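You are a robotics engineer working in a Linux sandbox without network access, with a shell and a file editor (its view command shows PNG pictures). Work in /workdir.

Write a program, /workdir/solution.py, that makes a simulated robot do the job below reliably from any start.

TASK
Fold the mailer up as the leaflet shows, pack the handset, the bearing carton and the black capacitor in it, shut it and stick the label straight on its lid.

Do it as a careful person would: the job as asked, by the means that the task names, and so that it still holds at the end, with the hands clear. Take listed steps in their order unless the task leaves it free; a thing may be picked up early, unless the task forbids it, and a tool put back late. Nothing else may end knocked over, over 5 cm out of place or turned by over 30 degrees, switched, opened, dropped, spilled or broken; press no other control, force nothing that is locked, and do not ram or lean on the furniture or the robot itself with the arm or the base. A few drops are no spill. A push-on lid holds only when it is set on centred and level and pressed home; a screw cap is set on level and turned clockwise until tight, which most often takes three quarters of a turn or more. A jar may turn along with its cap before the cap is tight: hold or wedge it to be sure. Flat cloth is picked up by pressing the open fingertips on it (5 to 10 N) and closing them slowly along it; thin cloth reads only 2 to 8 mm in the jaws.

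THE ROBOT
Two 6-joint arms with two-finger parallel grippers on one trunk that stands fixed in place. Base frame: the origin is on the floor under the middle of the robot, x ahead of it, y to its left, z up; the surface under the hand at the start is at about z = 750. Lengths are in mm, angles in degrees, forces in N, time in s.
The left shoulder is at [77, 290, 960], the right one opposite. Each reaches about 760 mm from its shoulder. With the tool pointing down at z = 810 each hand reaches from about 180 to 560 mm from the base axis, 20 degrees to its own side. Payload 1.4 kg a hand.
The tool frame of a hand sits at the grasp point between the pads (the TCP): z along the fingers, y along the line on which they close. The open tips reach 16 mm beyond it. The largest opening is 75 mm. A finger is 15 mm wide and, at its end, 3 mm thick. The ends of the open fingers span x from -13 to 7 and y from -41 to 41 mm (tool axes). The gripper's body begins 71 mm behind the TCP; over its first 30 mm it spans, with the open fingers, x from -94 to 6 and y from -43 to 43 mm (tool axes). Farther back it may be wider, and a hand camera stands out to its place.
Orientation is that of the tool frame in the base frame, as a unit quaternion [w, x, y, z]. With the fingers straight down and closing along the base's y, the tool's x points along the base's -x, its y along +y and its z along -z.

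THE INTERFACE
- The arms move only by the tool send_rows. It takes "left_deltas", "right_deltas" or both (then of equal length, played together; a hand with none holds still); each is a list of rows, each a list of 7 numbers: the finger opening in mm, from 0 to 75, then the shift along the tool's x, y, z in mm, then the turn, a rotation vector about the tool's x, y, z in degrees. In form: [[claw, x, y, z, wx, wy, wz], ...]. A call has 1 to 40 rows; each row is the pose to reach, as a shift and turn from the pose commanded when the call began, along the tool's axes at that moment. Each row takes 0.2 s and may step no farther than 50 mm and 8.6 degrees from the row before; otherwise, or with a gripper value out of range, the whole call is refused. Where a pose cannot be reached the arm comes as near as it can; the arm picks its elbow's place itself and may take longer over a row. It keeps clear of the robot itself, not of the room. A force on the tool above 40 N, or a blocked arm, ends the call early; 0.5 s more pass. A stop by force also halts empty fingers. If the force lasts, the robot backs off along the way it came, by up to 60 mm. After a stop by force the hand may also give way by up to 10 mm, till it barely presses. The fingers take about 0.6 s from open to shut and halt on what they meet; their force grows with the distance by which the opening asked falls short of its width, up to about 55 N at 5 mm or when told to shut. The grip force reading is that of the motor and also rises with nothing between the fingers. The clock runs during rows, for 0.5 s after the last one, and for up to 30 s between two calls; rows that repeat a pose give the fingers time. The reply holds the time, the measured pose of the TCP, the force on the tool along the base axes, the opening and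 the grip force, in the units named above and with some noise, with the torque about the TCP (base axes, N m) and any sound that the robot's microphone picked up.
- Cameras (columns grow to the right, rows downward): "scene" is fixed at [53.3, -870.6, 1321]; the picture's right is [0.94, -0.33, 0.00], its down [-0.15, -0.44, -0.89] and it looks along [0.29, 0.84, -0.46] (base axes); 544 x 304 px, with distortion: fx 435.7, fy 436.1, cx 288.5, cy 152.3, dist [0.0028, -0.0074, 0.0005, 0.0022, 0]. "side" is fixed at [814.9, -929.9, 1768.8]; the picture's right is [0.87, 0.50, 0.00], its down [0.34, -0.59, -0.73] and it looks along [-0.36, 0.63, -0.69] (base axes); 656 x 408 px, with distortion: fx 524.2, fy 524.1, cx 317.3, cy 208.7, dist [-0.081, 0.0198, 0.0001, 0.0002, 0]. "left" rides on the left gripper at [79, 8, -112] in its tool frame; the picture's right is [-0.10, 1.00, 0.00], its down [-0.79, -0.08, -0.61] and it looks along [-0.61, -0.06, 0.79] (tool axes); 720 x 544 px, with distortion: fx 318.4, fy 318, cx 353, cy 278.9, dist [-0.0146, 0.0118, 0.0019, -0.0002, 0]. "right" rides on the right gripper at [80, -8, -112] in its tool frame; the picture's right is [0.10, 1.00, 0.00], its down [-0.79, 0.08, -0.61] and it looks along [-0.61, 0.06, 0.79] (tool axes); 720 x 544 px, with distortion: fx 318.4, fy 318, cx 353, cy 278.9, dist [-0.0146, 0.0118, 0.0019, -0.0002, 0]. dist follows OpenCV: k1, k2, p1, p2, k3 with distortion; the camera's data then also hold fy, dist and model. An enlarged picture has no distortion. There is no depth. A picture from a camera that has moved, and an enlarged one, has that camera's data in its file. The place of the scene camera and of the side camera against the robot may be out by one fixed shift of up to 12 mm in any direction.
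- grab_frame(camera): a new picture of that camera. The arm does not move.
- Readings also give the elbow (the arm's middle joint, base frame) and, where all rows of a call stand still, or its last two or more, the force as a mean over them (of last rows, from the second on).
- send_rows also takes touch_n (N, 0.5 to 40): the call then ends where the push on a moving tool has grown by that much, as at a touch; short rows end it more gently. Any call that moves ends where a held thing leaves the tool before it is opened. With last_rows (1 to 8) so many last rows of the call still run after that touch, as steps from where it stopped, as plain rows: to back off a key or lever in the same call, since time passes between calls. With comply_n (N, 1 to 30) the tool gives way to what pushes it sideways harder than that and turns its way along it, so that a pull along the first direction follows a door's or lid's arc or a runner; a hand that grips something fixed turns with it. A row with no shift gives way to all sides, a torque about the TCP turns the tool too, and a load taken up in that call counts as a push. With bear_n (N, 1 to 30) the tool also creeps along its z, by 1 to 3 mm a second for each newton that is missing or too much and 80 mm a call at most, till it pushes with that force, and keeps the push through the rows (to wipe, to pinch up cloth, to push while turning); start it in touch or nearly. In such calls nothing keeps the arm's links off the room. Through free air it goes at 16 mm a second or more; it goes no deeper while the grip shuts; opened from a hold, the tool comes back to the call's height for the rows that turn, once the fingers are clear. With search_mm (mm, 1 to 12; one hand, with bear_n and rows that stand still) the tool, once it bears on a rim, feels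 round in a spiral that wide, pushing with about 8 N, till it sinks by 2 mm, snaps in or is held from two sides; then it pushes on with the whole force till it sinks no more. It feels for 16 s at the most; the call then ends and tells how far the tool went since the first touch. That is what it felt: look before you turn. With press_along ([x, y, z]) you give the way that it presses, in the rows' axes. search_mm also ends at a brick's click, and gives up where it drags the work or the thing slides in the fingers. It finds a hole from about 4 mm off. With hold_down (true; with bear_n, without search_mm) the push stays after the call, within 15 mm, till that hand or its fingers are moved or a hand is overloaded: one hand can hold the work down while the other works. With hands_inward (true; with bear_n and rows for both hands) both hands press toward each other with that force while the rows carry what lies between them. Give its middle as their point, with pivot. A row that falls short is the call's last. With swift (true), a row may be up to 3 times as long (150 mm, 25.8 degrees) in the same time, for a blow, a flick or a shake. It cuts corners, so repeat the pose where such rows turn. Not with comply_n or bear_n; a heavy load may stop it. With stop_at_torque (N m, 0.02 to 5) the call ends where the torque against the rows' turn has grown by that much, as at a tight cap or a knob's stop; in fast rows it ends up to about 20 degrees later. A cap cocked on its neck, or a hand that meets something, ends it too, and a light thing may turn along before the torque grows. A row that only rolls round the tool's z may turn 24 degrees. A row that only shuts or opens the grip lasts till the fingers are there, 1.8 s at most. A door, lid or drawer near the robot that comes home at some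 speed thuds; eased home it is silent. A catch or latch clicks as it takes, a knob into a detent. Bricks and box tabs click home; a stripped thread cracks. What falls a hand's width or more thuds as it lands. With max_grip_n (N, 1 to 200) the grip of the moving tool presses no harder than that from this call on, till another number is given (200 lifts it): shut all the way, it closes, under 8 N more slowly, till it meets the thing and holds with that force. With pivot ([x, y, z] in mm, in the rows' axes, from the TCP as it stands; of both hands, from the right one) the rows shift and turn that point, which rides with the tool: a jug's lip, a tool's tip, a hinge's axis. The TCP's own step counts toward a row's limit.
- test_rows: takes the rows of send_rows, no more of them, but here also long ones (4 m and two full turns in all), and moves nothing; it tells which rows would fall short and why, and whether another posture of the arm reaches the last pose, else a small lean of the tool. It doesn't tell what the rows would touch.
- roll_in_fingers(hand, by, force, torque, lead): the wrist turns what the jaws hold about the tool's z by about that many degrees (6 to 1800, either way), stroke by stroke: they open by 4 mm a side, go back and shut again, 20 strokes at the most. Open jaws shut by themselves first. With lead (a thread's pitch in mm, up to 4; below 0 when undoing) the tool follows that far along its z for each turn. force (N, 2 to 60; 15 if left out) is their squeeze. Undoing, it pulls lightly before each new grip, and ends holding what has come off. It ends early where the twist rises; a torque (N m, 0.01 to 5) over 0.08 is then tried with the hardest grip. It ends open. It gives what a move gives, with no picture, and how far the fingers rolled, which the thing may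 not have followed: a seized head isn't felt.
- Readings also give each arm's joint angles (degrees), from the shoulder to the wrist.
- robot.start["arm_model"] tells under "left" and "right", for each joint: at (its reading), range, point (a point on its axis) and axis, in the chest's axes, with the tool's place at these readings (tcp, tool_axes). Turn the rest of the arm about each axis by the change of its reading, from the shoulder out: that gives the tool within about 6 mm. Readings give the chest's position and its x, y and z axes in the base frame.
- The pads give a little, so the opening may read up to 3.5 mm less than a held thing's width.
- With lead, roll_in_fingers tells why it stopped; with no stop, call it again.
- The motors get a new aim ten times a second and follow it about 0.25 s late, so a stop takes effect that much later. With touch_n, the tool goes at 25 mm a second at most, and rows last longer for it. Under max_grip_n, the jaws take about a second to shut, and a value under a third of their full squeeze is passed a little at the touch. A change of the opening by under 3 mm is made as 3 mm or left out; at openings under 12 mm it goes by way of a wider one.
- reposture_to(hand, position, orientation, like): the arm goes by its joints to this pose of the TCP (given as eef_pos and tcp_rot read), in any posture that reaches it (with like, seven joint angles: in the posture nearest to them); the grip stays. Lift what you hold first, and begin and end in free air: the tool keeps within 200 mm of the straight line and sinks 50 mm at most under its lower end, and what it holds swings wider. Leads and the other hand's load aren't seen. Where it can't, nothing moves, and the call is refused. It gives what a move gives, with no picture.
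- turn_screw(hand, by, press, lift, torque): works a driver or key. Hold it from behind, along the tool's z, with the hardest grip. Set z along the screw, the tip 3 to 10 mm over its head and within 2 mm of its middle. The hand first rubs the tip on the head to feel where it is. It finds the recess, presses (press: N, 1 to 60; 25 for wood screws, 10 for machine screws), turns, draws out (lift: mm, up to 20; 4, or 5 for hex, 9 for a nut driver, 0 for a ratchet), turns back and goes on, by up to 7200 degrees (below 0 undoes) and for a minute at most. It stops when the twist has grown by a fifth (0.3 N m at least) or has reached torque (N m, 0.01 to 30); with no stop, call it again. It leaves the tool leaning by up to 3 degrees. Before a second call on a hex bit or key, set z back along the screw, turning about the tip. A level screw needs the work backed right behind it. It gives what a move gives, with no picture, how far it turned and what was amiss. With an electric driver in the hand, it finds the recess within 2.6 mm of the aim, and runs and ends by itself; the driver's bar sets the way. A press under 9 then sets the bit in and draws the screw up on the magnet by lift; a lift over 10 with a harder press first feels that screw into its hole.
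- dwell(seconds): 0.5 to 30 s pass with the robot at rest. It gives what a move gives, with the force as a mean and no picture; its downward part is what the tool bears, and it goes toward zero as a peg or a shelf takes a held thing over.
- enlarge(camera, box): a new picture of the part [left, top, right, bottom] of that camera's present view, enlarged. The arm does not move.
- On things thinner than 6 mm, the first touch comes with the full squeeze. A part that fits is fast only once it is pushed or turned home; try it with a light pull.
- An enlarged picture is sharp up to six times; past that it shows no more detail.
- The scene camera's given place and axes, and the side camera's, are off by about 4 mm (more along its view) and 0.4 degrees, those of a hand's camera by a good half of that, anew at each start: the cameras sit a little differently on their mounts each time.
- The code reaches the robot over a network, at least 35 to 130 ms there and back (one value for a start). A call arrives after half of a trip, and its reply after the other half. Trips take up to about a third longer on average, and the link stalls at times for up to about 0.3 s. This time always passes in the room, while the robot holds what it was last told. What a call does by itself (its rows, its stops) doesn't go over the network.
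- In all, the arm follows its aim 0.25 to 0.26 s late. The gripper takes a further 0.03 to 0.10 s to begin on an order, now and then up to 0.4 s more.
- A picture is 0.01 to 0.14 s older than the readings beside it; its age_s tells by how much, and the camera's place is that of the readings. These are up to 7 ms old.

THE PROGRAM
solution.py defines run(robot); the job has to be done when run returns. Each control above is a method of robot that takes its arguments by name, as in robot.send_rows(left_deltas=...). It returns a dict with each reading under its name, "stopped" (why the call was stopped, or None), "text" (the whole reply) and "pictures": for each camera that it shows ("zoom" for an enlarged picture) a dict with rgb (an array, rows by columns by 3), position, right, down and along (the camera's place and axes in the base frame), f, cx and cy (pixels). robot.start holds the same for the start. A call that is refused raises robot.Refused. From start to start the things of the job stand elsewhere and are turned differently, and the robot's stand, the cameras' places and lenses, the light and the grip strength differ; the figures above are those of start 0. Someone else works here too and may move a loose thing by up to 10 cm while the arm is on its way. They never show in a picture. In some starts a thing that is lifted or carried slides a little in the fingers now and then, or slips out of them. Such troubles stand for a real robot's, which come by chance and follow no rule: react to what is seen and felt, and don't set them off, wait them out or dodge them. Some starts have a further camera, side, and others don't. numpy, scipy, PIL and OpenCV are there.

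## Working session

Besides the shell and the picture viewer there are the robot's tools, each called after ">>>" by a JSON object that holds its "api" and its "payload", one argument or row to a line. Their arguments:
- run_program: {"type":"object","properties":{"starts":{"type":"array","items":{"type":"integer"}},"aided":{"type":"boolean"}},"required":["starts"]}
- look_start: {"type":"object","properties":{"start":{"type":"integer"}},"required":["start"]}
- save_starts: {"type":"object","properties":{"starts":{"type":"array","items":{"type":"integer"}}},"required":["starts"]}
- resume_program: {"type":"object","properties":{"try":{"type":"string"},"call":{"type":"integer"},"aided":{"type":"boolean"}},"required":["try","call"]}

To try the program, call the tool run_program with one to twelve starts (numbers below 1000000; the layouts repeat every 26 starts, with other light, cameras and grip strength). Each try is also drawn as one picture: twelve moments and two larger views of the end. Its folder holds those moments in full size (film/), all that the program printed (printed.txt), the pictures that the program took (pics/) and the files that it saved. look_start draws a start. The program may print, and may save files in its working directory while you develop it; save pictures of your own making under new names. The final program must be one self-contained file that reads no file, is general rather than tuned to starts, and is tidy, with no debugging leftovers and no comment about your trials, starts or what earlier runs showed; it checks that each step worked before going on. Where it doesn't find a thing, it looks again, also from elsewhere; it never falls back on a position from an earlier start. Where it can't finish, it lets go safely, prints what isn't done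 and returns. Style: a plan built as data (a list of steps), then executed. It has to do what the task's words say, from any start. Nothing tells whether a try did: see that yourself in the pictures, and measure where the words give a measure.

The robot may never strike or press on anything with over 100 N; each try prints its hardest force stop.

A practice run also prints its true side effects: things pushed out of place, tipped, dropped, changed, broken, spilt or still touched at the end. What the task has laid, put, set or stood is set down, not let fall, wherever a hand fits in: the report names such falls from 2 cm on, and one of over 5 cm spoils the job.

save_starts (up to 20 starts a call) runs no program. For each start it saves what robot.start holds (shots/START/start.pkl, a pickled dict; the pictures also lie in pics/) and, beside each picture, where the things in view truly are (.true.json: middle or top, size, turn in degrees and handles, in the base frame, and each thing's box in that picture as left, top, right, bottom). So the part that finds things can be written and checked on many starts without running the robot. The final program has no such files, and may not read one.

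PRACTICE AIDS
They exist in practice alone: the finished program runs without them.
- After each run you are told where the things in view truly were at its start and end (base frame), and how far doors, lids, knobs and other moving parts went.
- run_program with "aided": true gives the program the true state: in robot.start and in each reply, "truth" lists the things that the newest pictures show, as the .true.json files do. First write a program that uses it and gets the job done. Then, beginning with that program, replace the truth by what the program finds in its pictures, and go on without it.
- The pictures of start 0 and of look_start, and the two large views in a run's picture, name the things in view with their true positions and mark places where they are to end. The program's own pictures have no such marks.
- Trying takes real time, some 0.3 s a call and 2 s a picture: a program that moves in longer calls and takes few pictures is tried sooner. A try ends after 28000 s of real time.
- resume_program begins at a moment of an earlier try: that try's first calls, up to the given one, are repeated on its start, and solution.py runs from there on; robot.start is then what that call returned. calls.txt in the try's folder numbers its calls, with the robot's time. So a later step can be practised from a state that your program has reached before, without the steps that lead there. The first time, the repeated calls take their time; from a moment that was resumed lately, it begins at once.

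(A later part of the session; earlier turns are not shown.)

View /workdir/dev/m3.png

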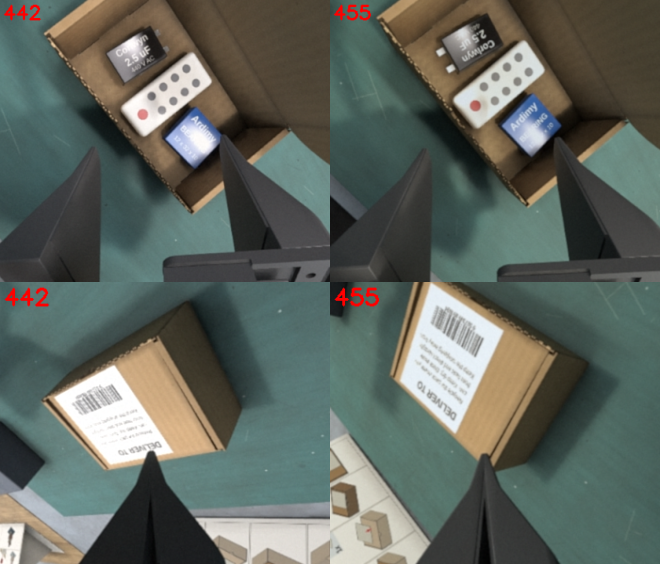

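View /workdir/dev/m4.png

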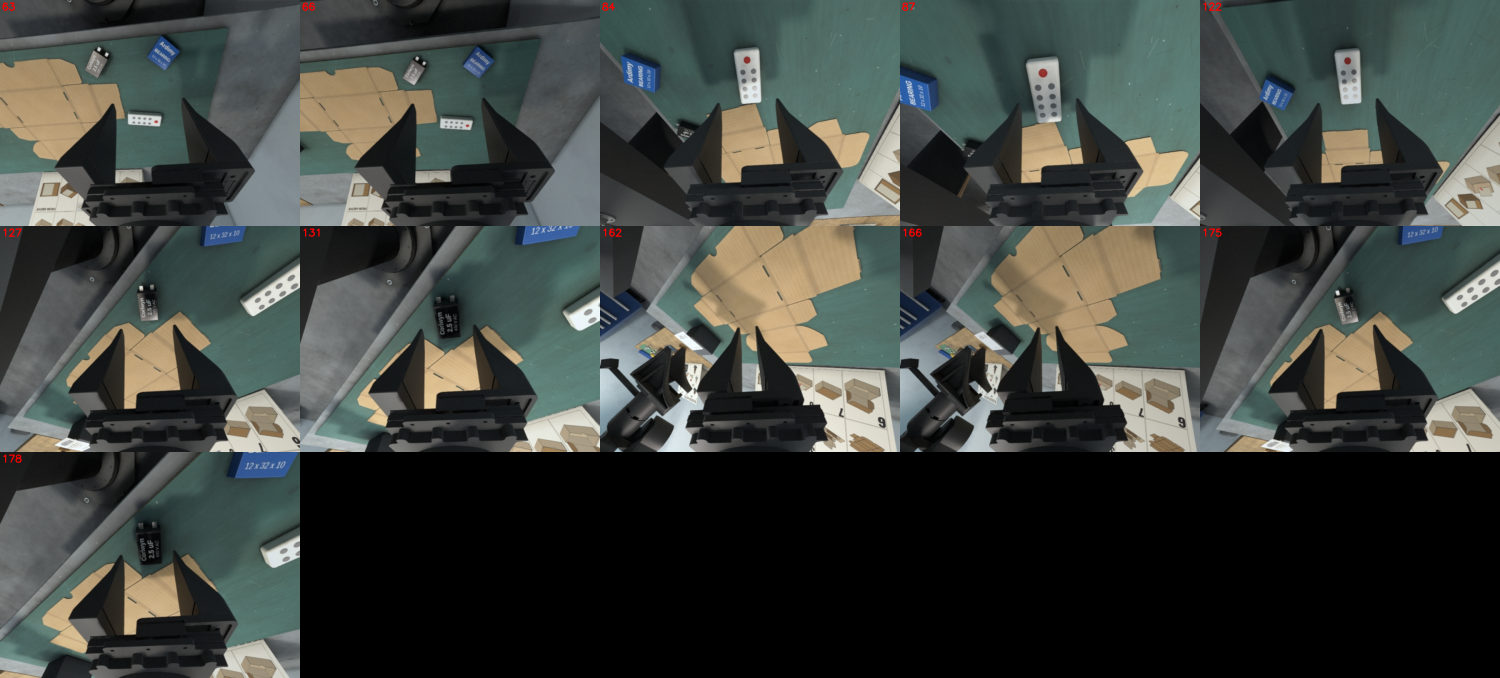

